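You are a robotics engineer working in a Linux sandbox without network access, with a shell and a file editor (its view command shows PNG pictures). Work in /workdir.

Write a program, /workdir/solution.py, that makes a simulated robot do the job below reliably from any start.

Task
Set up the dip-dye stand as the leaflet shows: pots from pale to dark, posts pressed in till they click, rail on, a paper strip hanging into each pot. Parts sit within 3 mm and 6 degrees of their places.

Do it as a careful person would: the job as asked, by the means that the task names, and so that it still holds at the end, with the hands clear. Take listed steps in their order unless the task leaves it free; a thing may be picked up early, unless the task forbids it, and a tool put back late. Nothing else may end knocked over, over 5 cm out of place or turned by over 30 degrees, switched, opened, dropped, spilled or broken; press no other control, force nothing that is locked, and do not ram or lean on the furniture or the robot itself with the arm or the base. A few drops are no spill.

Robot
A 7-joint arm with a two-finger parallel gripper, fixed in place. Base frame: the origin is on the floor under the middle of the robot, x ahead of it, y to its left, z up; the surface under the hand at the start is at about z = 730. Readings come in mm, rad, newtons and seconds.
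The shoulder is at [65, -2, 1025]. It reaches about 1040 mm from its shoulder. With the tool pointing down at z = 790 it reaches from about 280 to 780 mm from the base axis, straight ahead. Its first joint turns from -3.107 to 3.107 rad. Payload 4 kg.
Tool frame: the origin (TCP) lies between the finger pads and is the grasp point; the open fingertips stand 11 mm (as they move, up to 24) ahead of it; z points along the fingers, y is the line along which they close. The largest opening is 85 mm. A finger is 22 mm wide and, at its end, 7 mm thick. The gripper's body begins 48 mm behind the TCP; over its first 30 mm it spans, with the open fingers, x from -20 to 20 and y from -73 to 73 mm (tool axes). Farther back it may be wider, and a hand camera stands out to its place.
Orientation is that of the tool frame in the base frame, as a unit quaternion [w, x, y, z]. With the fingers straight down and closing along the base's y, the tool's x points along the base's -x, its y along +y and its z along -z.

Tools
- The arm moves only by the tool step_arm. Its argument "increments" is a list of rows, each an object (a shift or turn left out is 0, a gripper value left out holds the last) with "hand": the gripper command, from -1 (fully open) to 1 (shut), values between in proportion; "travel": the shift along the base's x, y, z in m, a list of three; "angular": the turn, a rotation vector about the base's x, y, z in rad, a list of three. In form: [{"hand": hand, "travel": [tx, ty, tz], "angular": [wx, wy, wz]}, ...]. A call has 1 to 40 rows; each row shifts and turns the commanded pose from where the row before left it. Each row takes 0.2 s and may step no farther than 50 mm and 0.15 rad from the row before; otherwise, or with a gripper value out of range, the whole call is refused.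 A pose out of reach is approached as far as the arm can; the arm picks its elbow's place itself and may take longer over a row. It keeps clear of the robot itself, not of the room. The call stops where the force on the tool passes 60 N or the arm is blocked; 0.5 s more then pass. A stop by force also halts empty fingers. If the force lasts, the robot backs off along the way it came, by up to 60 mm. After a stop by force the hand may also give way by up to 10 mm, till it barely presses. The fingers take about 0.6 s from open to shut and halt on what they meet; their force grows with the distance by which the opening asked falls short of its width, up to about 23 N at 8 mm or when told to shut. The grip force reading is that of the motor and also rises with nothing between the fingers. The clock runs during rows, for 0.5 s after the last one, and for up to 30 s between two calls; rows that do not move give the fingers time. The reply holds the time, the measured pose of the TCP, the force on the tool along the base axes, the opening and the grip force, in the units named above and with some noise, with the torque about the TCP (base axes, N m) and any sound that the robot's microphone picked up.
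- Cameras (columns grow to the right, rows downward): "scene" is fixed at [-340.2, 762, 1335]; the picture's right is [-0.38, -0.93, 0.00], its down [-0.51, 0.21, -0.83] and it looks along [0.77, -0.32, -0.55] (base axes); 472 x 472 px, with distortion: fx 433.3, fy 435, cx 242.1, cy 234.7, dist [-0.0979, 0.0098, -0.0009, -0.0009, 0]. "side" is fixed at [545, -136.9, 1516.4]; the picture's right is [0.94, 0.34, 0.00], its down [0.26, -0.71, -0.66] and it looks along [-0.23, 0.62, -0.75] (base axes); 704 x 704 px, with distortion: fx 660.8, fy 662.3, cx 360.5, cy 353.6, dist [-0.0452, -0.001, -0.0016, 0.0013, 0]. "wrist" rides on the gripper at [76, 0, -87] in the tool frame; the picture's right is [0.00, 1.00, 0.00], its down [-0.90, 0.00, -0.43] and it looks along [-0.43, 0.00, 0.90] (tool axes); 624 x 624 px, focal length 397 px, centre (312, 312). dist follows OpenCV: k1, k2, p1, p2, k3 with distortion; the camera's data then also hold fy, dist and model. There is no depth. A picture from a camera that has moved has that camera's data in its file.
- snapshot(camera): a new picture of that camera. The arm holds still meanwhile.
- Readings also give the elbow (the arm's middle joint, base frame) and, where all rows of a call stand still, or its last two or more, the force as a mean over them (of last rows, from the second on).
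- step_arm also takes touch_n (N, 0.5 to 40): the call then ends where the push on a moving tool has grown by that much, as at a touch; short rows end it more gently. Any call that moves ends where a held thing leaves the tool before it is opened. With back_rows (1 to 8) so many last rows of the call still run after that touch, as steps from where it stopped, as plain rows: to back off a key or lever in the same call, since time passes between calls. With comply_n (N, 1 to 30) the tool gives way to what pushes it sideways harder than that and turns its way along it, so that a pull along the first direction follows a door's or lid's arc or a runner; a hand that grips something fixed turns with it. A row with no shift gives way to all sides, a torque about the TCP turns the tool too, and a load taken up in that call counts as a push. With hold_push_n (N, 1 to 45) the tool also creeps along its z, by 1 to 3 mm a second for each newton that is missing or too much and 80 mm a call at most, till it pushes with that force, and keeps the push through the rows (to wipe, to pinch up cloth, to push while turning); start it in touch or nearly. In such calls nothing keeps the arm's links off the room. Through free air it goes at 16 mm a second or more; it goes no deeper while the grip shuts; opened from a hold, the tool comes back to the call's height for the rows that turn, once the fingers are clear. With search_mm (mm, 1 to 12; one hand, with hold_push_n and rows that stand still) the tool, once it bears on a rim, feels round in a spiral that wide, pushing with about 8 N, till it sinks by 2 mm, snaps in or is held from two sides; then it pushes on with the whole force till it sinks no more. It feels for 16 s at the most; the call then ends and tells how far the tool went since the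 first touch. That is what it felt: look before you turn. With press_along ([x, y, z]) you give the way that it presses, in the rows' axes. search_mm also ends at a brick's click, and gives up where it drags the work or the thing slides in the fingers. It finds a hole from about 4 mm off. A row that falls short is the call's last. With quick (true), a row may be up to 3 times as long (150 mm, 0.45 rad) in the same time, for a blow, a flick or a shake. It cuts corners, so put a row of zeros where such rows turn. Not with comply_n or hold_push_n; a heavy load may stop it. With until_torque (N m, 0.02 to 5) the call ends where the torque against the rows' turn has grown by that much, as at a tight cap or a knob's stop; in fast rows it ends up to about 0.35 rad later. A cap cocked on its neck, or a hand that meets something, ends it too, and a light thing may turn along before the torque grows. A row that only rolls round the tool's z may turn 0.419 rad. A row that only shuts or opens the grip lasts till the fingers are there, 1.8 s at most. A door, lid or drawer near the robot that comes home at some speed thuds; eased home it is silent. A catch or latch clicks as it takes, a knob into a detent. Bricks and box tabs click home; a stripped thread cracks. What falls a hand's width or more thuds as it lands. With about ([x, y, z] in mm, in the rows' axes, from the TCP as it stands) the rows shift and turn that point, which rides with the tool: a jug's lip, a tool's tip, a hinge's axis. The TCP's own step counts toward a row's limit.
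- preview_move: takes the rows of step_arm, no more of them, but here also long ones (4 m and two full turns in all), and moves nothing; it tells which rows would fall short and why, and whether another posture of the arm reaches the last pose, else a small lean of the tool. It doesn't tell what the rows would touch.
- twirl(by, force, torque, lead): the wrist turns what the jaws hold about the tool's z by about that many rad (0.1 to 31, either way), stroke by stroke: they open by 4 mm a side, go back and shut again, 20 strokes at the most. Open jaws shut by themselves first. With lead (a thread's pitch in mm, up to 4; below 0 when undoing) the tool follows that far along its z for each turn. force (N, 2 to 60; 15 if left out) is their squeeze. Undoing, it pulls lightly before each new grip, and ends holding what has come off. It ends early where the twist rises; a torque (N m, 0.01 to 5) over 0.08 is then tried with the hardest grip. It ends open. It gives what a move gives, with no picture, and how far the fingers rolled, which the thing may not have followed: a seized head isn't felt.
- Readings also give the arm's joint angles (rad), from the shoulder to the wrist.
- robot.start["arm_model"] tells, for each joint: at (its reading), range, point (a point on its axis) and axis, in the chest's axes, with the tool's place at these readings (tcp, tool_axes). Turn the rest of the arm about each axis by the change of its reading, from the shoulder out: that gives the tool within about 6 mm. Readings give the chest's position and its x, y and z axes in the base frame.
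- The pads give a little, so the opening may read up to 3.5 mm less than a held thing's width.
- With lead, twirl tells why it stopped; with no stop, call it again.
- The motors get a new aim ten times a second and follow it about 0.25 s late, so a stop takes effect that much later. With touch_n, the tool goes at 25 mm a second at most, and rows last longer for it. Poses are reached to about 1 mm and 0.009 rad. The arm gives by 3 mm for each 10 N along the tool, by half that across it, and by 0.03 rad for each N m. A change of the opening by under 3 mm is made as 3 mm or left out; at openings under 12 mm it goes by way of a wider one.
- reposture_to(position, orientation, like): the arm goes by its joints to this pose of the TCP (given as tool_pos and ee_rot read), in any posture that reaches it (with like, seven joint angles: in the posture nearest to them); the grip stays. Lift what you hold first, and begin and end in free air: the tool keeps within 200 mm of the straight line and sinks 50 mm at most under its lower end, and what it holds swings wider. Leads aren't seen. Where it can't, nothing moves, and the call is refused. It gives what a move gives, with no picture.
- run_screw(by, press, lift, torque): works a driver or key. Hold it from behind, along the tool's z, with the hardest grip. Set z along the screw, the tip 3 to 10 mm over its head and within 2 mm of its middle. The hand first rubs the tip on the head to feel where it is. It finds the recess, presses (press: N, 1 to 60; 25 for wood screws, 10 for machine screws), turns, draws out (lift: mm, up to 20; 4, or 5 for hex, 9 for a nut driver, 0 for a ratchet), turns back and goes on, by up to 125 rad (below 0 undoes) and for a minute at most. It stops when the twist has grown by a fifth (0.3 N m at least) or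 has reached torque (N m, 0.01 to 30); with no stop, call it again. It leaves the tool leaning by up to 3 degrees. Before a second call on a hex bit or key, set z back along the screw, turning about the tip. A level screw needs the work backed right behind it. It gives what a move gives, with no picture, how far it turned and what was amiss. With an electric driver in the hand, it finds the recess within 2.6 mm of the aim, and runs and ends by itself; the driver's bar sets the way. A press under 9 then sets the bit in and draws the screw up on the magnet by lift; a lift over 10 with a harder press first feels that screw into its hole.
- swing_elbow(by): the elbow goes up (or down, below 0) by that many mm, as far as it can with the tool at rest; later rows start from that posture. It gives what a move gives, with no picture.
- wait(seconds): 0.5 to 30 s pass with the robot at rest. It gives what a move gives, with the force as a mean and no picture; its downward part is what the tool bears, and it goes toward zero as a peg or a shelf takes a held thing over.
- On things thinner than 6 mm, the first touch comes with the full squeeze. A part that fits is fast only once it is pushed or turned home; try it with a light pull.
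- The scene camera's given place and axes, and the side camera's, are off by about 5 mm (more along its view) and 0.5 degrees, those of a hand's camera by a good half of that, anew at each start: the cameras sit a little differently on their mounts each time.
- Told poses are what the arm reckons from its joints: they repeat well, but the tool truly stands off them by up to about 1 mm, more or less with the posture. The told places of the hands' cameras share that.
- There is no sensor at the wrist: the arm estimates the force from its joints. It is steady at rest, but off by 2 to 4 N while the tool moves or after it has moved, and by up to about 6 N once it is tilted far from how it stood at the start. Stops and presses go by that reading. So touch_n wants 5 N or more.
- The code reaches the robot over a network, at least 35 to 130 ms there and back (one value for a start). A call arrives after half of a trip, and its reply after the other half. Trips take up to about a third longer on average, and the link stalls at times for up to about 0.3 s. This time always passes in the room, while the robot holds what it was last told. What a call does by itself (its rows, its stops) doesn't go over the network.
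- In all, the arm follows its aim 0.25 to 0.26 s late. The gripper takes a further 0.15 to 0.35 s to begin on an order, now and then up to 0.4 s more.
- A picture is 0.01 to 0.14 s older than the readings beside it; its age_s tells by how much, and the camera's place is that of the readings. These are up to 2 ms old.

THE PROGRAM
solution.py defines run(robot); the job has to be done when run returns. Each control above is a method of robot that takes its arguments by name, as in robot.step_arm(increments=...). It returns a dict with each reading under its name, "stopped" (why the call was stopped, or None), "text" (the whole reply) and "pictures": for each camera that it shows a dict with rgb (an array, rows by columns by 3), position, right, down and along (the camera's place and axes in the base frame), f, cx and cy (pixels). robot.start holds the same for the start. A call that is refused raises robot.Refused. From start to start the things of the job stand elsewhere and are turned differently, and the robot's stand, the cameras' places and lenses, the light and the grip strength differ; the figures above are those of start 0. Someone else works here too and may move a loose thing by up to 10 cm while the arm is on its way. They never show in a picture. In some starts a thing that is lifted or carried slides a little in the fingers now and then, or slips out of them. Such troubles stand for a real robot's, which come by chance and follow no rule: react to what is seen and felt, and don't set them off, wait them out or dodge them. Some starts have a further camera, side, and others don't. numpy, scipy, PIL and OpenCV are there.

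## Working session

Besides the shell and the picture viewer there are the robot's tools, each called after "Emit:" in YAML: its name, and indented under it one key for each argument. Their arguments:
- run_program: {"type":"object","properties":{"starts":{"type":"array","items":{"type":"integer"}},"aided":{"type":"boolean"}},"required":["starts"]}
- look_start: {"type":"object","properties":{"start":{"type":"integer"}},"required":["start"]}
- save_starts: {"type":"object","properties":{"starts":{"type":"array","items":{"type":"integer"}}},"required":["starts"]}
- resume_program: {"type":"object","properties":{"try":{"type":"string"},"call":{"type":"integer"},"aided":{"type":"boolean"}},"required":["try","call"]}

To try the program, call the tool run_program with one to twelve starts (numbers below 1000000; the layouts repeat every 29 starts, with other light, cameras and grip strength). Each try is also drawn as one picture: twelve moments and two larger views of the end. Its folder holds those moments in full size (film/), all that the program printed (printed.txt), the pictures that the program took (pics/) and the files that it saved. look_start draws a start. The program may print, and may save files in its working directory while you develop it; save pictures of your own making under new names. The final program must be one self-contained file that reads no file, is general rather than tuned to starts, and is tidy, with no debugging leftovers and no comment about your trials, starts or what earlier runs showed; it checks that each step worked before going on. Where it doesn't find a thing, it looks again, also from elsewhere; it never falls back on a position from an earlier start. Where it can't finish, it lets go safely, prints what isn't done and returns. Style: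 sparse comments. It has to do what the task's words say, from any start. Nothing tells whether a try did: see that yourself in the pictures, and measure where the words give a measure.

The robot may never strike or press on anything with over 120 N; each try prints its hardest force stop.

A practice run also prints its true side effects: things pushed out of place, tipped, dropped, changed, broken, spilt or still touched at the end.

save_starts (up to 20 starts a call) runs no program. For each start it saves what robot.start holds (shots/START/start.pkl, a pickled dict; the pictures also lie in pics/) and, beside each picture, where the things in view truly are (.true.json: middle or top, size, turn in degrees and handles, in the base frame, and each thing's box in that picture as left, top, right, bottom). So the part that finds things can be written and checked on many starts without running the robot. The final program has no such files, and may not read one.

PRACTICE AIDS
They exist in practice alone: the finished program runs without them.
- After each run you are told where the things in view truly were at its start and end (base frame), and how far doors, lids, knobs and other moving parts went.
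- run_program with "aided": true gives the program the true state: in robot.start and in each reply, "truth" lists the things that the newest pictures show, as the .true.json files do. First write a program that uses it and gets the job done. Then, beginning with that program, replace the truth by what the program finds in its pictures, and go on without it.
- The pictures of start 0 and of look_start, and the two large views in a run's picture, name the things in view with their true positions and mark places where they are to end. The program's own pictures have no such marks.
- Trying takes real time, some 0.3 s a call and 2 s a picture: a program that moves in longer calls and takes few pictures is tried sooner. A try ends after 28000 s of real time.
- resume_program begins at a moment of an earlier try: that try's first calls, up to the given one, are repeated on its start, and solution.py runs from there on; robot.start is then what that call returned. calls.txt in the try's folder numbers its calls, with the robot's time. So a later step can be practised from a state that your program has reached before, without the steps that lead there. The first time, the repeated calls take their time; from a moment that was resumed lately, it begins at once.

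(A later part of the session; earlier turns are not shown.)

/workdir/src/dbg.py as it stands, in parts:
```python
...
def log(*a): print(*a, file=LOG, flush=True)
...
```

Emit:
run_program:
  starts: [50,51,52,53,54,55,56,57,58,60,61,62]
  aided: true

```text
start 50: the program ran to its end; ended at 426 s after 196 calls; force stops 0; side effects: none; picture: runs/022_start50/film.png
truly, at the start (base frame, mm): dip stand base middle [410.0, 413.0, 743.0], turned -37.0 degrees; cream dye pot middle [276.0, 679.0, 762.0], turned -40.0 degrees; yellow dye pot middle [117.0, 628.0, 762.0], turned -40.0 degrees; orange dye pot middle [187.0, 571.0, 762.0], turned -40.0 degrees; red dye pot middle [207.0, 736.0, 762.0], turned -40.0 degrees; brown dye pot middle [197.0, 653.0, 762.0], turned -40.0 degrees; slotted rail middle [477.0, 499.0, 736.0], turned -47.0 degrees; paper strip middle [609.0, 135.0, 796.0], turned -45.0 degrees; paper strip middle [639.0, 165.0, 796.0], turned -45.0 degrees; paper strip middle [668.0, 194.0, 796.0], turned -45.0 degrees; paper strip middle [698.0, 224.0, 796.0], turned -45.0 degrees; paper strip middle [728.0, 254.0, 796.0], turned -45.0 degrees; rail post middle [578.0, 235.0, 799.0], turned -45.0 degrees; rail post middle [627.0, 285.0, 799.0], turned -45.0 degrees; strip holder middle [636.0, 226.0, 780.0], turned -45.0 degrees
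truly, at the end (base frame, mm): dip stand base middle [410.0, 413.0, 743.0], turned -37.0 degrees; cream dye pot middle [321.0, 482.0, 774.0], turned 31.0 degrees; yellow dye pot middle [365.0, 447.0, 774.0], turned 18.0 degrees; orange dye pot middle [410.0, 413.0, 774.0], turned 25.0 degrees; red dye pot middle [454.0, 379.0, 774.0], turned 24.0 degrees; brown dye pot middle [498.0, 346.0, 774.0], turned 25.0 degrees; slotted rail middle [477.0, 499.0, 736.0], turned -47.0 degrees; paper strip middle [609.0, 135.0, 796.0], turned -45.0 degrees; paper strip middle [638.0, 165.0, 796.0], turned -45.0 degrees; paper strip middle [668.0, 194.0, 796.0], turned -45.0 degrees; paper strip middle [698.0, 224.0, 796.0], turned -45.0 degrees; paper strip middle [727.0, 254.0, 796.0], turned -45.0 degrees; rail post middle [217.0, 38.0, 55.0], turned 162.0 degrees; rail post middle [281.0, 512.0, 802.0], turned -20.0 degrees; strip holder middle [636.0, 226.0, 780.0], turned -45.0 degrees
TROUBLE the post at the pale end dropped
Stopped: it was not found
Not done: the post at the dark end, the rail, strip 1, strip 2, strip 3, strip 4, strip 5

start 51: the program ran to its end; ended at 566 s after 324 calls; force stops 0; side effects: none; picture: runs/022_start51/film.png
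truly, at the start (base frame, mm): dip stand base middle [260.0, 451.0, 743.0], turned -36.0 degrees; cream dye pot middle [135.0, 713.0, 762.0], turned -43.0 degrees; yellow dye pot middle [-26.0, 670.0, 762.0], turned -43.0 degrees; orange dye pot middle [40.0, 610.0, 762.0], turned -43.0 degrees; red dye pot middle [68.0, 774.0, 762.0], turned -43.0 degrees; brown dye pot middle [54.0, 692.0, 762.0], turned -43.0 degrees; slotted rail middle [346.0, 516.0, 736.0], turned -45.0 degrees; paper strip middle [468.0, 124.0, 796.0], turned -45.0 degrees; paper strip middle [497.0, 153.0, 796.0], turned -45.0 degrees; paper strip middle [527.0, 183.0, 796.0], turned -45.0 degrees; paper strip middle [557.0, 213.0, 796.0], turned -45.0 degrees; paper strip middle [587.0, 242.0, 796.0], turned -45.0 degrees; rail post middle [437.0, 224.0, 799.0], turned -45.0 degrees; rail post middle [486.0, 274.0, 799.0], turned -45.0 degrees; dye tray middle [54.0, 692.0, 736.0], turned -43.0 degrees
truly, at the end (base frame, mm): dip stand base middle [260.0, 451.0, 743.0], turned -36.0 degrees; cream dye pot middle [170.0, 517.0, 774.0], turned 27.0 degrees; yellow dye pot middle [215.0, 485.0, 774.0], turned 4.0 degrees; orange dye pot middle [260.0, 451.0, 774.0], turned 9.0 degrees; red dye pot middle [305.0, 418.0, 774.0], turned 11.0 degrees; brown dye pot middle [351.0, 384.0, 774.0], turned 11.0 degrees; slotted rail middle [260.0, 452.0, 847.0], turned -36.0 degrees; paper strip middle [168.0, 518.0, 819.0], turned -37.0 degrees; paper strip middle [215.0, 486.0, 819.0], turned -37.0 degrees; paper strip middle [260.0, 452.0, 819.0], turned -37.0 degrees; paper strip middle [304.0, 419.0, 819.0], turned -36.0 degrees; paper strip middle [350.0, 386.0, 819.0], turned -37.0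 degrees; rail post middle [129.0, 547.0, 802.0], turned -22.0 degrees; rail post middle [391.0, 355.0, 802.0], turned 21.0 degrees; dip stand leaflet middle [470.0, 626.0, 863.0], turned -49.0 degrees; strip holder middle [496.0, 214.0, 780.0], turned -46.0 degrees
TROUBLE the brown pot it is not where it was
TROUBLE the post at the dark end dropped
TROUBLE the post at the dark end something is in the way
TROUBLE strip 3 dropped
The stand is set up.

start 52: the program ran to its end; ended at 2193 s after 911 calls; force stops 0; side effects: none; picture: runs/022_start52/film.png
truly, at the start (base frame, mm): dip stand base middle [292.0, 524.0, 743.0], turned -54.0 degrees; cream dye pot middle [167.0, 782.0, 762.0], turned -53.0 degrees; yellow dye pot middle [1.0, 770.0, 762.0], turned -53.0 degrees; orange dye pot middle [55.0, 698.0, 762.0], turned -53.0 degrees; red dye pot middle [113.0, 854.0, 762.0], turned -53.0 degrees; brown dye pot middle [84.0, 776.0, 762.0], turned -53.0 degrees; slotted rail middle [402.0, 603.0, 736.0], turned -37.0 degrees; paper strip middle [499.0, 235.0, 796.0], turned -43.0 degrees; paper strip middle [528.0, 266.0, 796.0], turned -43.0 degrees; paper strip middle [557.0, 296.0, 796.0], turned -43.0 degrees; paper strip middle [586.0, 327.0, 796.0], turned -43.0 degrees; paper strip middle [614.0, 357.0, 796.0], turned -43.0 degrees; rail post middle [465.0, 335.0, 799.0], turned -43.0 degrees; rail post middle [513.0, 385.0, 799.0], turned -43.0 degrees; strip holder middle [524.0, 327.0, 780.0], turned -43.0 degrees
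truly, at the end (base frame, mm): dip stand base middle [292.0, 524.0, 743.0], turned -54.0 degrees; cream dye pot middle [227.0, 615.0, 774.0], turned 9.0 degrees; yellow dye pot middle [260.0, 570.0, 774.0], turned -22.0 degrees; orange dye pot middle [292.0, 524.0, 774.0], turned -18.0 degrees; red dye pot middle [325.0, 479.0, 774.0], turned -13.0 degrees; brown dye pot middle [357.0, 434.0, 774.0], turned -16.0 degrees; slotted rail middle [291.0, 524.0, 847.0], turned -54.0 degrees; paper strip middle [68.0, 808.0, 747.0], turned 177.0 degrees; paper strip middle [70.0, 807.0, 738.0], turned 175.0 degrees; paper strip middle [227.0, 616.0, 819.0], turned -55.0 degrees; paper strip middle [678.0, 421.0, 734.0], turned -44.0 degrees; paper strip middle [259.0, 568.0, 819.0], turned -54.0 degrees; rail post middle [197.0, 656.0, 802.0], turned -109.0 degrees; rail post middle [387.0, 393.0, 802.0], turned -43.0 degrees; strip holder middle [520.0, 320.0, 780.0], turned -44.0 degrees
TROUBLE the cream pot it is not where it was
TROUBLE the post at the pale end dropped
TROUBLE strip 1 dropped
TROUBLE strip 1 it would not go into its place
TROUBLE strip 1 it would not go into its place
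TROUBLE strip 1 it would not go into its place
TROUBLE strip 1 it cannot be made out in the fingers
TROUBLE strip 2 it would not go into its place
TROUBLE strip 2 it would not go into its place
TROUBLE strip 2 something is in the way
TROUBLE strip 2 something is in the way
TROUBLE strip 3 it is not where it was
TROUBLE strip 3 it is not where it was
TROUBLE strip 3 it cannot be made out in the fingers
TROUBLE strip 3 it is not where it was
TROUBLE strip 3 it cannot be made out in the fingers
Stopped: it was not found
Not done: strip 3, strip 4, strip 5

start 53: the program ran to its end; ended at 408 s after 196 calls; force stops 0; side effects: none; picture: runs/022_start53/film.png
truly, at the start (base frame, mm): dip stand base middle [444.0, 396.0, 743.0], turned -50.0 degrees; cream dye pot middle [302.0, 659.0, 762.0], turned -47.0 degrees; yellow dye pot middle [139.0, 628.0, 762.0], turned -47.0 degrees; orange dye pot middle [200.0, 563.0, 762.0], turned -47.0 degrees; red dye pot middle [240.0, 725.0, 762.0], turned -47.0 degrees; brown dye pot middle [220.0, 644.0, 762.0], turned -47.0 degrees; slotted rail middle [515.0, 493.0, 736.0], turned -46.0 degrees; paper strip middle [628.0, 98.0, 796.0], turned -49.0 degrees; paper strip middle [659.0, 125.0, 796.0], turned -49.0 degrees; paper strip middle [691.0, 153.0, 796.0], turned -49.0 degrees; paper strip middle [723.0, 180.0, 796.0], turned -49.0 degrees; paper strip middle [754.0, 208.0, 796.0], turned -49.0 degrees; rail post middle [603.0, 200.0, 799.0], turned -49.0 degrees; rail post middle [656.0, 246.0, 799.0], turned -49.0 degrees; strip holder middle [661.0, 187.0, 780.0], turned -49.0 degrees
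truly, at the end (base frame, mm): dip stand base middle [444.0, 396.0, 743.0], turned -50.0 degrees; cream dye pot middle [372.0, 481.0, 774.0], turned 14.0 degrees; yellow dye pot middle [409.0, 438.0, 774.0], turned 0.0 degrees; orange dye pot middle [445.0, 396.0, 774.0], turned 8.0 degrees; red dye pot middle [481.0, 353.0, 774.0], turned 8.0 degrees; brown dye pot middle [517.0, 310.0, 774.0], turned 7.0 degrees; slotted rail middle [515.0, 493.0, 736.0], turned -46.0 degrees; paper strip middle [628.0, 97.0, 796.0], turned -49.0 degrees; paper strip middle [659.0, 125.0, 796.0], turned -49.0 degrees; paper strip middle [691.0, 153.0, 796.0], turned -49.0 degrees; paper strip middle [723.0, 181.0, 796.0], turned -49.0 degrees; paper strip middle [754.0, 208.0, 796.0], turned -49.0 degrees; rail post middle [512.0, 306.0, 806.0], turned -53.0 degrees; rail post middle [340.0, 520.0, 802.0], turned -31.0 degrees; strip holder middle [661.0, 187.0, 780.0], turned -49.0 degrees
TROUBLE the post at the pale end dropped
Stopped: it was not found
Not done: the post at the dark end, the rail, strip 1, strip 2, strip 3, strip 4, strip 5

start 54: the program ran to its end; ended at 436 s after 274 calls; force stops 0; side effects: none; picture: runs/022_start54/film.png
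truly, at the start (base frame, mm): dip stand base middle [429.0, 442.0, 743.0], turned -43.0 degrees; cream dye pot middle [308.0, 725.0, 762.0], turned -45.0 degrees; yellow dye pot middle [145.0, 689.0, 762.0], turned -45.0 degrees; orange dye pot middle [209.0, 626.0, 762.0], turned -45.0 degrees; red dye pot middle [244.0, 788.0, 762.0], turned -45.0 degrees; brown dye pot middle [226.0, 707.0, 762.0], turned -45.0 degrees; slotted rail middle [526.0, 530.0, 736.0], turned -48.0 degrees; paper strip middle [630.0, 175.0, 796.0], turned -51.0 degrees; paper strip middle [663.0, 201.0, 796.0], turned -51.0 degrees; paper strip middle [695.0, 227.0, 796.0], turned -51.0 degrees; paper strip middle [728.0, 254.0, 796.0], turned -51.0 degrees; paper strip middle [761.0, 280.0, 796.0], turned -51.0 degrees; rail post middle [610.0, 278.0, 799.0], turned -51.0 degrees; rail post middle [664.0, 322.0, 799.0], turned -51.0 degrees
truly, at the end (base frame, mm): dip stand base middle [429.0, 442.0, 743.0], turned -43.0 degrees; cream dye pot middle [348.0, 519.0, 774.0], turned 21.0 degrees; yellow dye pot middle [389.0, 481.0, 774.0], turned 9.0 degrees; orange dye pot middle [430.0, 442.0, 774.0], turned 15.0 degrees; red dye pot middle [470.0, 403.0, 774.0], turned 15.0 degrees; brown dye pot middle [512.0, 365.0, 774.0], turned 15.0 degrees; slotted rail middle [430.0, 442.0, 847.0], turned -43.0 degrees; paper strip middle [349.0, 518.0, 819.0], turned -43.0 degrees; paper strip middle [389.0, 482.0, 819.0], turned -44.0 degrees; paper strip middle [430.0, 443.0, 819.0], turned -43.0 degrees; paper strip middle [471.0, 403.0, 819.0], turned -43.0 degrees; paper strip middle [512.0, 365.0, 819.0], turned -42.0 degrees; rail post middle [311.0, 552.0, 802.0], turned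 -31.0 degrees; rail post middle [548.0, 331.0, 802.0], turned -33.0 degrees; dip stand leaflet middle [625.0, 694.0, 863.0], turned -40.0 degrees; strip holder middle [666.0, 263.0, 780.0], turned -51.0 degrees
TROUBLE the post at the dark end dropped
TROUBLE strip 5 dropped
The stand is set up.

start 55: the program ran to its end; ended at 1030 s after 416 calls; force stops 4, the hardest at 78 N; side effects: none; picture: runs/022_start55/film.png
truly, at the start (base frame, mm): dip stand base middle [433.0, 390.0, 743.0], turned -44.0 degrees; cream dye pot middle [302.0, 645.0, 762.0], turned -48.0 degrees; yellow dye pot middle [138.0, 619.0, 762.0], turned -48.0 degrees; orange dye pot middle [198.0, 552.0, 762.0], turned -48.0 degrees; red dye pot middle [242.0, 712.0, 762.0], turned -48.0 degrees; brown dye pot middle [220.0, 632.0, 762.0], turned -48.0 degrees; slotted rail middle [531.0, 456.0, 736.0], turned -41.0 degrees; paper strip middle [636.0, 101.0, 796.0], turned -47.0 degrees; paper strip middle [666.0, 129.0, 796.0], turned -47.0 degrees; paper strip middle [697.0, 158.0, 796.0], turned -47.0 degrees; paper strip middle [728.0, 187.0, 796.0], turned -47.0 degrees; paper strip middle [758.0, 215.0, 796.0], turned -47.0 degrees; rail post middle [608.0, 202.0, 799.0], turned -47.0 degrees; rail post middle [659.0, 250.0, 799.0], turned -47.0 degrees; dye tray middle [220.0, 632.0, 736.0], turned -48.0 degrees
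truly, at the end (base frame, mm): dip stand base middle [433.0, 390.0, 743.0], turned -44.0 degrees; cream dye pot middle [353.0, 468.0, 774.0], turned 18.0 degrees; yellow dye pot middle [393.0, 429.0, 774.0], turned 5.0 degrees; orange dye pot middle [433.0, 390.0, 774.0], turned 11.0 degrees; red dye pot middle [472.0, 350.0, 774.0], turned 12.0 degrees; brown dye pot middle [514.0, 311.0, 774.0], turned 11.0 degrees; slotted rail middle [433.0, 389.0, 847.0], turned -44.0 degrees; paper strip middle [353.0, 466.0, 819.0], turned -45.0 degrees; paper strip middle [393.0, 428.0, 819.0], turned -44.0 degrees; paper strip middle [434.0, 389.0, 819.0], turned -44.0 degrees; paper strip middle [591.0, 292.0, 757.0], turned 70.0 degrees; paper strip middle [473.0, 348.0, 819.0], turned -44.0 degrees; rail post middle [317.0, 503.0, 802.0], turned -22.0 degrees; rail post middle [549.0, 277.0, 802.0], turned -33.0 degrees; strip holder middle [666.0, 191.0, 780.0], turned -47.0 degrees
TROUBLE the post at the dark end dropped
TROUBLE strip 4 dropped
TROUBLE strip 4 the arm was stopped on its way
TROUBLE strip 4 the arm was stopped on its way
TROUBLE strip 5 it is not where it was
TROUBLE strip 5 the arm was stopped on its way
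TROUBLE strip 5 something is in the way
TROUBLE strip 5 the arm was stopped on its way
Stopped: it was not found
Not done: strip 5

start 56: the program ran to its end; ended at 482 s after 286 calls; force stops 0; side effects: none; picture: runs/022_start56/film.png
truly, at the start (base frame, mm): dip stand base middle [372.0, 354.0, 743.0], turned -25.0 degrees; cream dye pot middle [261.0, 618.0, 762.0], turned -45.0 degrees; yellow dye pot middle [98.0, 583.0, 762.0], turned -45.0 degrees; orange dye pot middle [162.0, 519.0, 762.0], turned -45.0 degrees; red dye pot middle [197.0, 682.0, 762.0], turned -45.0 degrees; brown dye pot middle [180.0, 601.0, 762.0], turned -45.0 degrees; slotted rail middle [492.0, 432.0, 736.0], turned -46.0 degrees; paper strip middle [602.0, 59.0, 796.0], turned -52.0 degrees; paper strip middle [635.0, 85.0, 796.0], turned -52.0 degrees; paper strip middle [668.0, 111.0, 796.0], turned -52.0 degrees; paper strip middle [701.0, 137.0, 796.0], turned -52.0 degrees; paper strip middle [734.0, 163.0, 796.0], turned -52.0 degrees; rail post middle [583.0, 162.0, 799.0], turned -52.0 degrees; rail post middle [638.0, 205.0, 799.0], turned -52.0 degrees; dye tray middle [180.0, 601.0, 736.0], turned -45.0 degrees
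truly, at the end (base frame, mm): dip stand base middle [372.0, 354.0, 743.0], turned -25.0 degrees; cream dye pot middle [271.0, 402.0, 774.0], turned 97.0 degrees; yellow dye pot middle [322.0, 377.0, 774.0], turned 23.0 degrees; orange dye pot middle [372.0, 353.0, 774.0], turned 30.0 degrees; red dye pot middle [423.0, 330.0, 774.0], turned 41.0 degrees; brown dye pot middle [473.0, 305.0, 774.0], turned 30.0 degrees; slotted rail middle [373.0, 354.0, 847.0], turned -25.0 degrees; paper strip middle [273.0, 403.0, 819.0], turned -26.0 degrees; paper strip middle [635.0, 85.0, 796.0], turned -52.0 degrees; paper strip middle [668.0, 111.0, 796.0], turned -52.0 degrees; paper strip middle [701.0, 137.0, 796.0], turned -52.0 degrees; paper strip middle [734.0, 163.0, 796.0], turned -52.0 degrees; rail post middle [226.0, 423.0, 802.0], turned -5.0 degrees; rail post middle [518.0, 284.0, 802.0], turned -21.0 degrees; strip holder middle [640.0, 146.0, 780.0], turned -52.0 degrees
TROUBLE the post at the dark end dropped
TROUBLE strip 1 dropped
TROUBLE strip 1 it is not where it was
TROUBLE strip 2 it is not where it was
TROUBLE strip 2 it is not where it was
TROUBLE strip 2 it is not where it was
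TROUBLE strip 2 it is not where it was
TROUBLE strip 2 it is not where it was
TROUBLE strip 2 it is not where it was
TROUBLE strip 2 it is not where it was
Stopped: it is not where it was
Not done: strip 2, strip 3, strip 4, strip 5

start 57: the program ran to its end; ended at 866 s after 389 calls; force stops 0; side effects: none; picture: runs/022_start57/film.png
truly, at the start (base frame, mm): dip stand base middle [455.0, 429.0, 743.0], turned -44.0 degrees; cream dye pot middle [351.0, 689.0, 762.0], turned -48.0 degrees; yellow dye pot middle [186.0, 663.0, 762.0], turned -48.0 degrees; orange dye pot middle [246.0, 596.0, 762.0], turned -48.0 degrees; red dye pot middle [291.0, 756.0, 762.0], turned -48.0 degrees; brown dye pot middle [269.0, 676.0, 762.0], turned -48.0 degrees; slotted rail middle [544.0, 492.0, 736.0], turned -38.0 degrees; paper strip middle [667.0, 131.0, 796.0], turned -53.0 degrees; paper strip middle [701.0, 156.0, 796.0], turned -53.0 degrees; paper strip middle [734.0, 181.0, 796.0], turned -53.0 degrees; paper strip middle [768.0, 206.0, 796.0], turned -53.0 degrees; paper strip middle [801.0, 231.0, 796.0], turned -53.0 degrees; rail post middle [651.0, 235.0, 799.0], turned -53.0 degrees; rail post middle [707.0, 277.0, 799.0], turned -53.0 degrees; strip holder middle [707.0, 217.0, 780.0], turned -53.0 degrees
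truly, at the end (base frame, mm): dip stand base middle [455.0, 429.0, 743.0], turned -44.0 degrees; cream dye pot middle [375.0, 507.0, 774.0], turned 20.0 degrees; yellow dye pot middle [414.0, 468.0, 774.0], turned 8.0 degrees; orange dye pot middle [455.0, 428.0, 774.0], turned 14.0 degrees; red dye pot middle [495.0, 390.0, 774.0], turned 14.0 degrees; brown dye pot middle [536.0, 351.0, 774.0], turned 11.0 degrees; slotted rail middle [455.0, 429.0, 847.0], turned -44.0 degrees; paper strip middle [374.0, 508.0, 819.0], turned -44.0 degrees; paper strip middle [416.0, 469.0, 819.0], turned -44.0 degrees; paper strip middle [455.0, 429.0, 819.0], turned -44.0 degrees; paper strip middle [598.0, 227.0, 751.0], turned 96.0 degrees; paper strip middle [495.0, 391.0, 819.0], turned -44.0 degrees; rail post middle [339.0, 542.0, 802.0], turned 124.0 degrees; rail post middle [571.0, 316.0, 802.0], turned -32.0 degrees; strip holder middle [707.0, 217.0, 780.0], turned -53.0 degrees
TROUBLE the post at the pale end dropped
TROUBLE strip 4 dropped
TROUBLE strip 4 something is in the way
TROUBLE strip 4 something is in the way
TROUBLE strip 4 something is in the way
TROUBLE strip 5 it is not where it was
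Stopped: it was not found
Not done: strip 5

start 58: the program ran to its end; ended at 579 s after 319 calls; force stops 0; side effects: none; picture: runs/022_start58/film.png
truly, at the start (base frame, mm): dip stand base middle [351.0, 461.0, 743.0], turned -42.0 degrees; cream dye pot middle [234.0, 708.0, 762.0], turned -46.0 degrees; yellow dye pot middle [70.0, 676.0, 762.0], turned -46.0 degrees; orange dye pot middle [132.0, 611.0, 762.0], turned -46.0 degrees; red dye pot middle [171.0, 773.0, 762.0], turned -46.0 degrees; brown dye pot middle [152.0, 692.0, 762.0], turned -46.0 degrees; slotted rail middle [437.0, 555.0, 736.0], turned -48.0 degrees; paper strip middle [577.0, 168.0, 796.0], turned -43.0 degrees; paper strip middle [606.0, 199.0, 796.0], turned -43.0 degrees; paper strip middle [634.0, 230.0, 796.0], turned -43.0 degrees; paper strip middle [663.0, 260.0, 796.0], turned -43.0 degrees; paper strip middle [692.0, 291.0, 796.0], turned -43.0 degrees; rail post middle [543.0, 267.0, 799.0], turned -43.0 degrees; rail post middle [590.0, 319.0, 799.0], turned -43.0 degrees; strip holder middle [601.0, 260.0, 780.0], turned -43.0 degrees
truly, at the end (base frame, mm): dip stand base middle [351.0, 461.0, 743.0], turned -42.0 degrees; cream dye pot middle [267.0, 535.0, 774.0], turned 16.0 degrees; yellow dye pot middle [309.0, 499.0, 774.0], turned 4.0 degrees; orange dye pot middle [351.0, 462.0, 774.0], turned 9.0 degrees; red dye pot middle [392.0, 424.0, 774.0], turned 10.0 degrees; brown dye pot middle [435.0, 387.0, 774.0], turned 10.0 degrees; slotted rail middle [350.0, 461.0, 847.0], turned -41.0 degrees; paper strip middle [267.0, 536.0, 819.0], turned -41.0 degrees; paper strip middle [309.0, 498.0, 819.0], turned -42.0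 degrees; paper strip middle [350.0, 460.0, 819.0], turned -41.0 degrees; paper strip middle [392.0, 424.0, 819.0], turned -41.0 degrees; paper strip middle [435.0, 388.0, 819.0], turned -41.0 degrees; rail post middle [230.0, 569.0, 802.0], turned -24.0 degrees; rail post middle [472.0, 354.0, 802.0], turned -30.0 degrees; dip stand leaflet middle [577.0, 711.0, 863.0], turned -51.0 degrees; dye tray middle [152.0, 693.0, 736.0], turned -46.0 degrees
TROUBLE the post at the dark end dropped
TROUBLE strip 2 dropped
The stand is set up.

start 60: the program ran to its end; ended at 1166 s after 482 calls; force stops 0; side effects: none; picture: runs/022_start60/film.png
truly, at the start (base frame, mm): dip stand base middle [246.0, 508.0, 743.0], turned -49.0 degrees; cream dye pot middle [116.0, 750.0, 762.0], turned -49.0 degrees; yellow dye pot middle [-49.0, 725.0, 762.0], turned -49.0 degrees; orange dye pot middle [11.0, 658.0, 762.0], turned -49.0 degrees; red dye pot middle [57.0, 818.0, 762.0], turned -49.0 degrees; brown dye pot middle [34.0, 738.0, 762.0], turned -49.0 degrees; slotted rail middle [355.0, 565.0, 736.0], turned -51.0 degrees; paper strip middle [456.0, 204.0, 796.0], turned -56.0 degrees; paper strip middle [491.0, 228.0, 796.0], turned -56.0 degrees; paper strip middle [526.0, 252.0, 796.0], turned -56.0 degrees; paper strip middle [560.0, 276.0, 796.0], turned -56.0 degrees; paper strip middle [595.0, 299.0, 796.0], turned -56.0 degrees; rail post middle [444.0, 309.0, 799.0], turned -56.0 degrees; rail post middle [502.0, 348.0, 799.0], turned -56.0 degrees; dye tray middle [34.0, 738.0, 736.0], turned -49.0 degrees
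truly, at the end (base frame, mm): dip stand base middle [246.0, 508.0, 743.0], turned -49.0 degrees; cream dye pot middle [172.0, 593.0, 774.0], turned -4.0 degrees; yellow dye pot middle [209.0, 550.0, 774.0], turned -16.0 degrees; orange dye pot middle [246.0, 508.0, 774.0], turned -12.0 degrees; red dye pot middle [282.0, 466.0, 774.0], turned -8.0 degrees; brown dye pot middle [319.0, 423.0, 774.0], turned 0.0 degrees; slotted rail middle [245.0, 509.0, 847.0], turned -49.0 degrees; paper strip middle [20.0, 758.0, 738.0], turned -3.0 degrees; paper strip middle [173.0, 593.0, 819.0], turned -50.0 degrees; paper strip middle [209.0, 550.0, 819.0], turned -49.0 degrees; paper strip middle [245.0, 508.0, 819.0], turned -49.0 degrees; paper strip middle [282.0, 465.0, 819.0], turned -50.0 degrees; rail post middle [351.0, 385.0, 802.0], turned 165.0 degrees; rail post middle [140.0, 631.0, 802.0], turned -54.0 degrees; strip holder middle [500.0, 289.0, 780.0], turned -56.0 degrees
TROUBLE the brown pot it is not where it was
TROUBLE the post at the pale end dropped
TROUBLE the post at the pale end the arm was stopped on its way
TROUBLE the post at the pale end the arm was stopped on its way
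TROUBLE strip 1 dropped
TROUBLE strip 1 it cannot be made out in the fingers
TROUBLE strip 1 it cannot be made out in the fingers
Stopped: it was not found
Not done: strip 5

start 61: the program ran to its end; ended at 849 s after 416 calls; force stops 0; side effects: none; picture: runs/022_start61/film.png
truly, at the start (base frame, mm): dip stand base middle [255.0, 476.0, 743.0], turned -52.0 degrees; cream dye pot middle [151.0, 776.0, 762.0], turned -49.0 degrees; yellow dye pot middle [-14.0, 753.0, 762.0], turned -49.0 degrees; orange dye pot middle [45.0, 684.0, 762.0], turned -49.0 degrees; red dye pot middle [92.0, 844.0, 762.0], turned -49.0 degrees; brown dye pot middle [69.0, 764.0, 762.0], turned -49.0 degrees; slotted rail middle [337.0, 587.0, 736.0], turned -56.0 degrees; paper strip middle [467.0, 206.0, 796.0], turned -45.0 degrees; paper strip middle [497.0, 235.0, 796.0], turned -45.0 degrees; paper strip middle [527.0, 265.0, 796.0], turned -45.0 degrees; paper strip middle [556.0, 295.0, 796.0], turned -45.0 degrees; paper strip middle [586.0, 325.0, 796.0], turned -45.0 degrees; rail post middle [436.0, 306.0, 799.0], turned -45.0 degrees; rail post middle [486.0, 356.0, 799.0], turned -45.0 degrees; strip holder middle [495.0, 297.0, 780.0], turned -45.0 degrees
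truly, at the end (base frame, mm): dip stand base middle [255.0, 476.0, 743.0], turned -52.0 degrees; cream dye pot middle [185.0, 564.0, 774.0], turned -14.0 degrees; yellow dye pot middle [221.0, 520.0, 774.0], turned -16.0 degrees; orange dye pot middle [255.0, 477.0, 774.0], turned -12.0 degrees; red dye pot middle [290.0, 433.0, 774.0], turned -8.0 degrees; brown dye pot middle [324.0, 388.0, 774.0], turned -10.0 degrees; slotted rail middle [255.0, 477.0, 847.0], turned -52.0 degrees; paper strip middle [186.0, 566.0, 819.0], turned -52.0 degrees; paper strip middle [222.0, 522.0, 819.0], turned -52.0 degrees; paper strip middle [256.0, 478.0, 819.0], turned -53.0 degrees; paper strip middle [291.0, 434.0, 819.0], turned -52.0 degrees; paper strip middle [410.0, 444.0, 747.0], turned -48.0 degrees; rail post middle [155.0, 603.0, 802.0], turned -43.0 degrees; rail post middle [356.0, 349.0, 802.0], turned 146.0 degrees; strip holder middle [498.0, 301.0, 780.0], turned -44.0 degrees; dip stand leaflet middle [455.0, 731.0, 863.0], turned -42.0 degrees
TROUBLE the post at the dark end dropped
TROUBLE strip 5 dropped
TROUBLE strip 5 the rail is not where it was
TROUBLE strip 5 the rail is not where it was
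TROUBLE strip 5 the rail is not where it was
TROUBLE strip 5 the base is not where it was
TROUBLE strip 5 something is in the way
TROUBLE strip 5 it does not sit in its place
Stopped: it does not sit in its place
Not done: strip 5

start 62: the program ran to its end; ended at 679 s after 353 calls; force stops 0; side effects: none; picture: runs/022_start62/film.png
truly, at the start (base frame, mm): dip stand base middle [344.0, 406.0, 743.0], turned -50.0 degrees; cream dye pot middle [211.0, 681.0, 762.0], turned -38.0 degrees; yellow dye pot middle [54.0, 628.0, 762.0], turned -38.0 degrees; orange dye pot middle [124.0, 572.0, 762.0], turned -38.0 degrees; red dye pot middle [141.0, 737.0, 762.0], turned -38.0 degrees; brown dye pot middle [133.0, 655.0, 762.0], turned -38.0 degrees; slotted rail middle [416.0, 490.0, 736.0], turned -42.0 degrees; paper strip middle [538.0, 135.0, 796.0], turned -45.0 degrees; paper strip middle [568.0, 165.0, 796.0], turned -45.0 degrees; paper strip middle [598.0, 194.0, 796.0], turned -45.0 degrees; paper strip middle [627.0, 224.0, 796.0], turned -45.0 degrees; paper strip middle [657.0, 254.0, 796.0], turned -45.0 degrees; rail post middle [507.0, 235.0, 799.0], turned -45.0 degrees; rail post middle [556.0, 285.0, 799.0], turned -45.0 degrees; strip holder middle [566.0, 226.0, 780.0], turned -45.0 degrees; dip stand leaflet middle [549.0, 662.0, 863.0], turned -59.0 degrees
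truly, at the end (base frame, mm): dip stand base middle [344.0, 406.0, 743.0], turned -50.0 degrees; cream dye pot middle [272.0, 492.0, 774.0], turned -7.0 degrees; yellow dye pot middle [308.0, 449.0, 774.0], turned 1.0 degrees; orange dye pot middle [344.0, 407.0, 774.0], turned 8.0 degrees; red dye pot middle [380.0, 364.0, 774.0], turned 8.0 degrees; brown dye pot middle [417.0, 320.0, 774.0], turned 8.0 degrees; slotted rail middle [344.0, 407.0, 847.0], turned -50.0 degrees; paper strip middle [272.0, 493.0, 819.0], turned -50.0 degrees; paper strip middle [309.0, 450.0, 819.0], turned -50.0 degrees; paper strip middle [345.0, 407.0, 819.0], turned -50.0 degrees; paper strip middle [380.0, 364.0, 819.0], turned -49.0 degrees; paper strip middle [417.0, 323.0, 819.0], turned 130.0 degrees; rail post middle [240.0, 530.0, 802.0], turned -16.0 degrees; rail post middle [448.0, 282.0, 802.0], turned -36.0 degrees; dip stand leaflet middle [549.0, 662.0, 863.0], turned -59.0 degrees; strip holder middle [567.0, 225.0, 780.0], turned -45.0 degrees
TROUBLE the cream pot it is not where it was
TROUBLE the post at the pale end dropped
TROUBLE strip 5 dropped
TROUBLE strip 5 it is not where it was
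The stand is set up.
```

```bash
cd /workdir; cat > rec.sh <<'E'
#!/bin/bash
# recovery digest
awk '/DROPPED|left the tool/{on=1} /^PART .* 0$/{if(on)print "   ...ok"; on=0} on' $1/log.txt | grep -E "${2:-DROPPED|PART|TROUBLE|stray|lay_out|recognise \[|held \[|slid|fingers|short|stopped in|TOUCH|sits|heard|ok$|locate}" | sed 's/ q \[.*\] t / t /; s/ err \[.* F / F /; s/np.float64//g; s/ \+/ /g; s/the commanded pose is now the measured one//' | cut -c1-${3:-190}
E
chmod +x rec.sh; ./rec.sh runs/022_start52 | head -120
```

```text
DROPPED the post at the pale end 4 18 [187. 21. 202.]
TROUBLE dropped
PART the post at the pale end 1
 fingers 34.0 w 33.6 0.1 F [-1.9, 1.3, 1.1] [418. 386.6 957.7] 
 stray 25 1 [387.2 414.9 792.2] yaw -46.51 tilt 38.48 seen 0.82 sup 0.71 0.67 True TRUE rail [409.0, 391.0, 770.0] yaw -5.0 tilt 52
 stray 25 1 [387.2 414.9 793. ] yaw -46.46 tilt 38.31 seen 0.82 sup 0.71 0.67 True TRUE rail [409.0, 391.0, 770.0] yaw -5.0 tilt 52
 stray 25 1 [387.4 414.8 791.5] yaw -46.65 tilt 38.97 seen 0.83 sup 0.71 0.67 True TRUE rail [409.0, 391.0, 770.0] yaw -5.0 tilt 52
 locate 0.92 [ 82.5 777.6 729.6] yaw 127.01 tilt 0.00 seen 1.00 sup 1.00
 lay_out [ 67.8 743.7 742.6] yaw 87.01 tilt 0.00 seen 0.00 sup 0.00 [12. 0. 0.35] costs 43.80375478878932 0.0 0.0
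 recognise [387.4 414.7 790.4] yaw -46.61 tilt 38.97 seen 0.64 sup 0.75 [ 0. -0.1 -1. ] TRUE rail [409.0, 391.0, 770.0] yaw -5.0 tilt 52
 recognise [386.8 415.3 790.7] yaw -46.61 tilt 38.97 seen 0.58 sup 0.88 [-0.6 0.6 0.3] TRUE rail [409.0, 391.0, 770.0] yaw -5.0 tilt 52
 fingers 0 w 17.6 25.1 F [-0.5, -0.9, 0.5] [397.6 404.5 803.3] 
 send 18 {'touch_n': 6} None to [ 67.3 747.7 753.9] F [-2.1, -0.2, 0.7] w 17.6 t 234.6 stopped in row 18: TOUCH
 fingers 30 w 29.6 0.0 F [-2.1, -0.2, -0.2] [ 68. 748.1 761.1] 
 stray 25 1 [ 69. 743.8 740.4] yaw 86.60 tilt 0.53 seen 1.00 sup 0.74 0.72 True TRUE rail [71.0, 782.0, 743.0] yaw 177.0 tilt 90
 stray 25 1 [ 69.2 744.1 740.6] yaw 87.79 tilt 4.58 seen 1.00 sup 0.64 0.62 True TRUE rail [71.0, 782.0, 743.0] yaw 177.0 tilt 90
 stray 25 1 [ 65.3 743.9 743.1] yaw 83.77 tilt 1.26 seen 1.00 sup 0.53 0.51 True TRUE rail [71.0, 782.0, 743.0] yaw 177.0 tilt 90
 stray 25 1 [ 68.8 743.7 739.6] yaw 86.38 tilt 0.26 seen 1.00 sup 0.70 0.67 True TRUE rail [71.0, 782.0, 743.0] yaw 177.0 tilt 90
 recognise [ 68.8 743.2 742.3] yaw 86.36 tilt 0.54 seen 1.00 sup 0.85 [-0.3 -0.6 1.9] TRUE rail [71.0, 782.0, 743.0] yaw 177.0 tilt 90
 recognise [ 68.9 744.5 742. ] yaw 86.33 tilt 0.07 seen 1.00 sup 0.65 [ 0.1 1.3 -0.3] TRUE rail [71.0, 782.0, 743.0] yaw 177.0 tilt 90
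 fingers 0 w 17.6 24.8 F [-2.7, -1.5, 1.8] [ 68.3 733.4 755.1] 
 held [209.4 665.7 964.7] yaw -144.26 tilt 1.13 seen 1.00 sup 0.67 [ 0.54 -0.28 -0.45] [ 0.45 0.05 -0. ] TRUE rail [210.0, 664.0, 927.0] yaw -108.0 tilt 2
 slid [213.2 668.5 961.8] yaw -144.29 tilt 1.98 seen 1.00 sup 0.75 [-4.15 -0.37 -3.35] [ 0.56 -1.78 0. ]
 held [209.3 663.7 867.4] yaw -144.21 tilt 0.60 seen 1.00 sup 0.71 [-0.13 0.13 0.02] [ 0.17 0.29 -0. ] TRUE rail [209.0, 663.0, 829.0] yaw -108.0 tilt 1
 slid [213.2 666.7 866.2] yaw -144.22 tilt 2.44 seen 1.00 sup 0.69 [-4.99 -0.04 -1.25] [ 0.27 -2.56 0.01]
 send 13 {'touch_n': 7} None to [186. 649.2 847.5] F [-0.3, -0.6, 1.8] w 17.6 t 293.6 stopped in row 13: TOUCH
 short -1.3 miss 1.44
 send 12 {'touch_n': 25} None to [186.9 648.8 834.2] F [0.9, -1.1, 19.4] w 17.6 t 296.6 heard: snap
 fingers 34.0 w 33.6 0.1 F [0.0, -0.3, 1.9] [187.6 648.4 847.3] 
 sits [196. 655.6 841.2] yaw 35.69 tilt 0.56 seen 1.00 sup 0.78 [-0.52 0.09 -0.75] [-0. 0.56] TRUE rail [197.0, 656.0, 802.0] yaw -109.0 tilt 0
 ...ok
DROPPED strip 1 12 18 [-45. -2. 241.]
TROUBLE dropped
PART strip 1 1
 fingers 40.0 w 39.7 0.0 F [-1.3, 0.1, 0.0] [263.8 561.1 997.2] 
 sits [226. 613.5 874.3] yaw 35.71 tilt 0.00 seen 1.00 sup 0.48 [-2.74 -2.19 0.09] [-0.14 0. ] TRUE paper [255.0, 567.0, 865.0] yaw -53.0 tilt 87
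 recognise [528.3 266.4 848. ] yaw 46.21 tilt 0.01 seen 1.00 sup 0.87 [-0.5 -0.3 -2. ] TRUE paper [528.0, 265.0, 796.0] yaw -43.0 tilt 0
 recognise [527.9 266.3 848. ] yaw 46.76 tilt 0.06 seen 1.00 sup 0.91 [-0.4 -0.1 -0. ] TRUE paper [528.0, 265.0, 796.0] yaw -43.0 tilt 0
 fingers 21.5 w 27.5 15.3 F [-1.8, -0.3, 1.1] [526.2 264.9 856.2] 
 held [226.4 616.8 988.6] yaw 35.41 tilt 0.34 seen 1.00 sup 0.71 [ 0.14 0.03 -0.08] [ 0.13 -0.17 -0.02] TRUE paper [226.0, 616.0, 937.0] yaw -55.0 tilt 0
 slid [231.9 620.9 979.6] yaw 35.42 tilt 4.43 seen 1.00 sup 0.83 [ 7.01 0.2 -9.1 ] [ 0.17 4.52 -0.02]
 send 29 {'touch_n': 7} None to [225.9 615.9 877.4] F [-1.1, 0.1, 1.5] w 27.5 t 466.9 stopped in row 9: TOUCH
 short 84.4 miss 0.79
 held [227.8 616.8 989.7] yaw 35.92 tilt 4.06 seen 1.00 sup 0.70 [-1.04 -0.07 1.03] [-0. -3.91 -0.03] TRUE paper [231.0, 618.0, 938.0] yaw -54.0 tilt 4
 slid [223.7 613.9 982.8] yaw 35.96 tilt 11.95 seen 1.00 sup 0.80 [-6.07 0.02 -5.82] [ -0.03 -11.79 -0.02]
 held [228.5 616.7 990.2] yaw 35.66 tilt 0.16 seen 1.00 sup 0.70 [0.3 0.06 0.06] [ 0.01 0.12 -0.03] TRUE paper [228.0, 616.0, 938.0] yaw -55.0 tilt 0
 slid [233.4 620.3 981.3] yaw 35.66 tilt 4.40 seen 1.00 sup 0.83 [ 6.28 0.16 -8.83] [ 0.18 4.54 -0.05]
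 send 29 {'touch_n': 7} None to [225.9 616.9 875.7] F [-1.2, 1.2, 3.1] w 27.5 t 480.9 stopped in row 23: TOUCH
 short 25.2 miss 1.06
 held [227.6 617. 989.7] yaw 35.68 tilt 0.62 seen 1.00 sup 0.77 [ 0.09 -0.12 0.58] [-0.11 0.06 -0.03] TRUE paper [228.0, 616.0, 937.0] yaw -55.0 tilt 1
 send 29 {'touch_n': 7} None to [226.7 617.3 875.9] F [-2.6, 0.2, 1.6] w 27.5 t 491.9 stopped in row 24: TOUCH
 short 25.8 miss 1.36
 held [228. 617.1 990.6] yaw 35.57 tilt 0.75 seen 1.00 sup 0.88 [ 0.67 -0.04 0.63] [-0.01 0.57 -0.03] TRUE paper [227.0, 616.0, 937.0] yaw -55.0 tilt 1
 send 28 {'touch_n': 7} None to [225.9 616.6 874.8] F [-2.3, 0.3, 2.1] w 27.5 t 503.6 stopped in row 23: TOUCH
 short 26.2 miss 1.01
 held [227.4 616.4 990.9] yaw 35.61 tilt 0.24 seen 1.00 sup 0.95 [-0.31 -0.01 0.25] [-0.12 -0.36 -0.02] TRUE paper [227.0, 615.0, 937.0] yaw -55.0 tilt 0
 send 29 {'touch_n': 7} None to [226.8 616. 874.2] F [-1.4, 1.4, 3.1] w 27.5 t 513.2 stopped in row 23: TOUCH
 short 26.5 miss 0.86
 held [228.5 616.5 991.2] yaw 35.56 tilt 0.24 seen 1.00 sup 0.88 [0.71 0.15 0.56] [ 0.11 0.61 -0.03] TRUE paper [228.0, 615.0, 937.0] yaw -55.0 tilt 0
 send 29 {'touch_n': 7} None to [226. 616.3 873.9] F [-1.8, 0.7, 2.6] w 27.5 t 522.7 stopped in row 23: TOUCH
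 short 27.0 miss 1.17
 held [227.9 616.2 990.1] yaw 36.04 tilt 0.18 seen 1.00 sup 0.88 [0.45 0.16 0.86] [ 0.1 -0.08 -0.03] TRUE paper [227.0, 615.0, 935.0] yaw -54.0 tilt 0
 send 29 {'touch_n': 7} None to [226. 616.6 873.4] F [-2.2, -0.3, 3.4] w 27.5 t 532.8 stopped in row 22: TOUCH
 short 27.9 miss 0.18
 held [227.8 617.8 990.8] yaw 36.00 tilt 0.33 seen 1.00 sup 0.86 [ 0.77 -0.14 0.67] [-0.24 0.26 -0.02] TRUE paper [227.0, 616.0, 935.0] yaw -54.0 tilt 1
 send 29 {'touch_n': 7} None to [225.2 615.5 872.6] F [-1.9, -0.1, 1.4] w 27.5 t 542.2 stopped in row 23: TOUCH
 short 28.9 miss 0.7
TROUBLE it would not go into its place
PART strip 1 2
 send 30 {'touch_n': 8} None to [525.5 263.7 846.7] F [-0.9, 1.1, 1.4] w 27.5 t 555.3 stopped in row 30: TOUCH
 fingers 40.0 w 39.7 0.1 F [-0.7, 1.1, 0.8] [525.1 263.4 855.6] 
 stray 125 0 [585.2 327.1 849.3] yaw 47.04 tilt 2.38 seen 0.67 sup 0.88 0.85 True TRUE paper [585.0, 326.0, 796.0] yaw -43.0 tilt 0
 stray 125 0 [556.2 297. 849.6] yaw 46.33 tilt 2.51 seen 0.95 sup 0.88 0.87 True TRUE paper [556.0, 295.0, 796.0] yaw -43.0 tilt 0
 stray 125 0 [526.2 265.4 849.6] yaw 46.22 tilt 2.31 seen 1.00 sup 0.89 0.89 True TRUE paper [526.0, 264.0, 796.0] yaw -43.0 tilt 0
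 stray 125 0 [613.9 357.6 849.5] yaw 46.91 tilt 0.01 seen 0.67 sup 0.95 0.91 True TRUE paper [613.0, 356.0, 796.0] yaw -43.0 tilt 0
 stray 125 0 [526.2 265.4 849.6] yaw 46.81 tilt 1.74 seen 1.00 sup 0.91 0.91 True TRUE paper [526.0, 264.0, 796.0] yaw -43.0 tilt 0
 stray 125 0 [585.2 327.1 849.3] yaw 47.03 tilt 2.30 seen 0.67 sup 0.84 0.81 True TRUE paper [585.0, 326.0, 796.0] yaw -43.0 tilt 0
 stray 125 0 [556.2 297. 849.6] yaw 46.43 tilt 2.59 seen 0.95 sup 0.88 0.87 True TRUE paper [556.0, 295.0, 796.0] yaw -43.0 tilt 0
 stray 125 0 [526.2 265.4 849.6] yaw 46.77 tilt 1.99 seen 1.00 sup 0.92 0.92 True TRUE paper [526.0, 264.0, 796.0] yaw -43.0 tilt 0
 stray 125 0 [613.9 357.6 849.5] yaw 46.92 tilt 0.05 seen 0.67 sup 0.93 0.89 True TRUE paper [613.0, 356.0, 796.0] yaw -43.0 tilt 0
 recognise [526. 265. 847.8] yaw 46.63 tilt 0.00 seen 1.00 sup 0.89 [-0.2 -0.4 -1.8] TRUE paper [526.0, 264.0, 796.0] yaw -43.0 tilt 0
 recognise [526.3 264.4 848.3] yaw 46.56 tilt 0.06 seen 1.00 sup 0.98 [ 0.3 -0.7 0.5] TRUE paper [526.0, 264.0, 796.0] yaw -43.0 tilt 0
 fingers 21.5 w 27.5 19.2 F [-1.2, 0.1, 0.8] [525.4 263.3 857.7] 
 held [228.1 617.3 989.4] yaw 36.01 tilt 0.12 seen 1.00 sup 0.67 [0.18 0.02 0.12] [ 0.07 -0.12 0. ] TRUE paper [228.0, 616.0, 937.0] yaw -54.0 tilt 0
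 slid [225. 615.2 984.5] yaw 36.02 tilt 4.93 seen 1.00 sup 0.86 [-3.51 0.16 -4.8 ] [ 0.16 -5.13 0.01]
 held [228.7 617.9 990. ] yaw 35.86 tilt 0.56 seen 1.00 sup 0.67 [0.29 0.03 0.06] [ 0.03 -0.38 0.01] TRUE paper [228.0, 617.0, 942.0] yaw -54.0 tilt 5
 slid [236.4 623.5 984. ] yaw 35.85 tilt 9.46 seen 1.00 sup 0.85 [ 9.81 0.04 -5.98] [0.07 9.62 0.01]
 held [227.9 618.1 990.7] yaw 35.74 tilt 0.39 seen 1.00 sup 0.81 [ 0.08 -0.08 0.12] [-0.04 0.02 0. ] TRUE paper [225.0, 615.0, 948.0] yaw -54.0 tilt 4
 send 29 {'touch_n': 7} None to [219.2 612. 886. ] F [-0.8, 0.6, 2.4] w 27.5 t 595.4 stopped in row 26: TOUCH
 short 16.3 miss 1.74
 held [226.7 616.8 990.2] yaw 35.14 tilt 1.00 seen 1.00 sup 0.85 [ 0.13 -0.21 0.12] [-0.23 0.72 0.01] TRUE paper [224.0, 613.0, 947.0] yaw -55.0 tilt 4
 send 29 {'touch_n': 7} None to [219.7 612. 886.7] F [-3.2, -0.2, 1.9] w 27.5 t 602.7 stopped in row 11: TOUCH
 short 75.9 miss 0.51
 held [227.3 616.5 990.3] yaw 35.60 tilt 0.67 seen 1.00 sup 0.85 [-0.21 -0.03 0.18] [0. 0.26 0. ] TRUE paper [224.0, 614.0, 947.0] yaw -54.0 tilt 4
 send 29 {'touch_n': 7} None to [219.2 611.4 886.1] F [-2.0, -0.4, 2.2] w 27.5 t 611.9 stopped in row 26: TOUCH
 short 16.1 miss 1.07
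 held [227.6 615.9 990.1] yaw 35.60 tilt 0.82 seen 1.00 sup 0.82 [ 0.47 -0.23 0.12] [-0.25 0.38 0.01] TRUE paper [224.0, 613.0, 947.0] yaw -54.0 tilt 4
 send 28 {'touch_n': 7} None to [218.3 610.9 886. ] F [-0.8, 0.7, 2.4] w 27.5 t 624.3 stopped in row 25: TOUCH
 short 17.0 miss 1.24
 held [226.4 615.9 989.2] yaw 35.62 tilt 0.28 seen 1.00 sup 0.82 [-0.19 0.05 0.22] [ 0.1 -0.27 0.01] TRUE paper [224.0, 613.0, 946.0] yaw -54.0 tilt 5
 send 29 {'touch_n': 7} None to [218. 610.5 885.4] F [-0.1, 0.0, 3.5] w 27.5 t 636.0 stopped in row 25: TOUCH
 short 16.7 miss 1.46
 held [226.2 615.8 990.4] yaw 35.31 tilt 0.43 seen 1.00 sup 0.85 [-0.19 0.19 0.23] [ 0.23 -0.65 0. ] TRUE paper [224.0, 613.0, 947.0] yaw -55.0 tilt 5
 send 29 {'touch_n': 7} None to [218.6 611.2 885.8] F [-1.4, 0.8, 2.0] w 27.5 t 648.3 stopped in row 25: TOUCH
 short 16.8 miss 1.3
 held [227. 616.2 989.8] yaw 35.35 tilt 0.33 seen 1.00 sup 0.81 [-0.04 -0.05 0.01] [-0.02 -0.41 0.01] TRUE paper [225.0, 613.0, 946.0] yaw -55.0 tilt 5
 send 28 {'touch_n': 7} None to [219.5 610.6 886.3] F [-1.0, 1.1, 2.4] w 27.5 t 660.6 stopped in row 25: TOUCH
 short 16.8 miss 0.83
TROUBLE it would not go into its place
PART strip 1 3
 fingers 40.0 w 39.7 0.1 F [-3.2, 1.2, 0.4] [520.2 256.5 860. ] 
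 stray 125 0 [582.3 321.8 849.4] yaw 45.52 tilt 2.04 seen 0.67 sup 0.97 0.95 True TRUE paper [581.0, 321.0, 796.0] yaw -44.0 tilt 0
 stray 125 0 [523.4 260.1 849.7] yaw 45.81 tilt 3.33 seen 1.00 sup 0.90 0.8 True TRUE paper [523.0, 259.0, 796.0] yaw -44.0 tilt 0
 stray 125 0 [553.1 291.8 849.2] yaw 46.33 tilt 2.48 seen 0.88 sup 0.96 0.95 True TRUE paper [552.0, 291.0, 796.0] yaw -44.0 tilt 0
 stray 125 0 [611.4 351.8 849.3] yaw 46.17 tilt 1.13 seen 0.67 sup 0.97 0.93 True TRUE paper [610.0, 351.0, 796.0] yaw -44.0 tilt 0
 stray 125 0 [523.4 260.1 849.7] yaw 46.19 tilt 3.28 seen 1.00 sup 0.87 0.77 True TRUE paper [523.0, 259.0, 796.0] yaw -44.0 tilt 0
 stray 125 0 [582.3 321.8 849.4] yaw 46.05 tilt 1.95 seen 0.67 sup 0.96 0.94 True TRUE paper [581.0, 321.0, 796.0] yaw -44.0 tilt 0
 stray 125 0 [553.1 291.8 849.3] yaw 46.35 tilt 2.34 seen 0.88 sup 0.97 0.96 True TRUE paper [552.0, 291.0, 796.0] yaw -44.0 tilt 0
 stray 125 0 [523.4 260.1 849.7] yaw 46.24 tilt 3.27 seen 1.00 sup 0.90 0.8 True TRUE paper [523.0, 259.0, 796.0] yaw -44.0 tilt 0
 stray 125 0 [611.4 351.9 849.2] yaw 46.34 tilt 1.22 seen 0.67 sup 0.95 0.92 True TRUE paper [610.0, 351.0, 796.0] yaw -44.0 tilt 0
```

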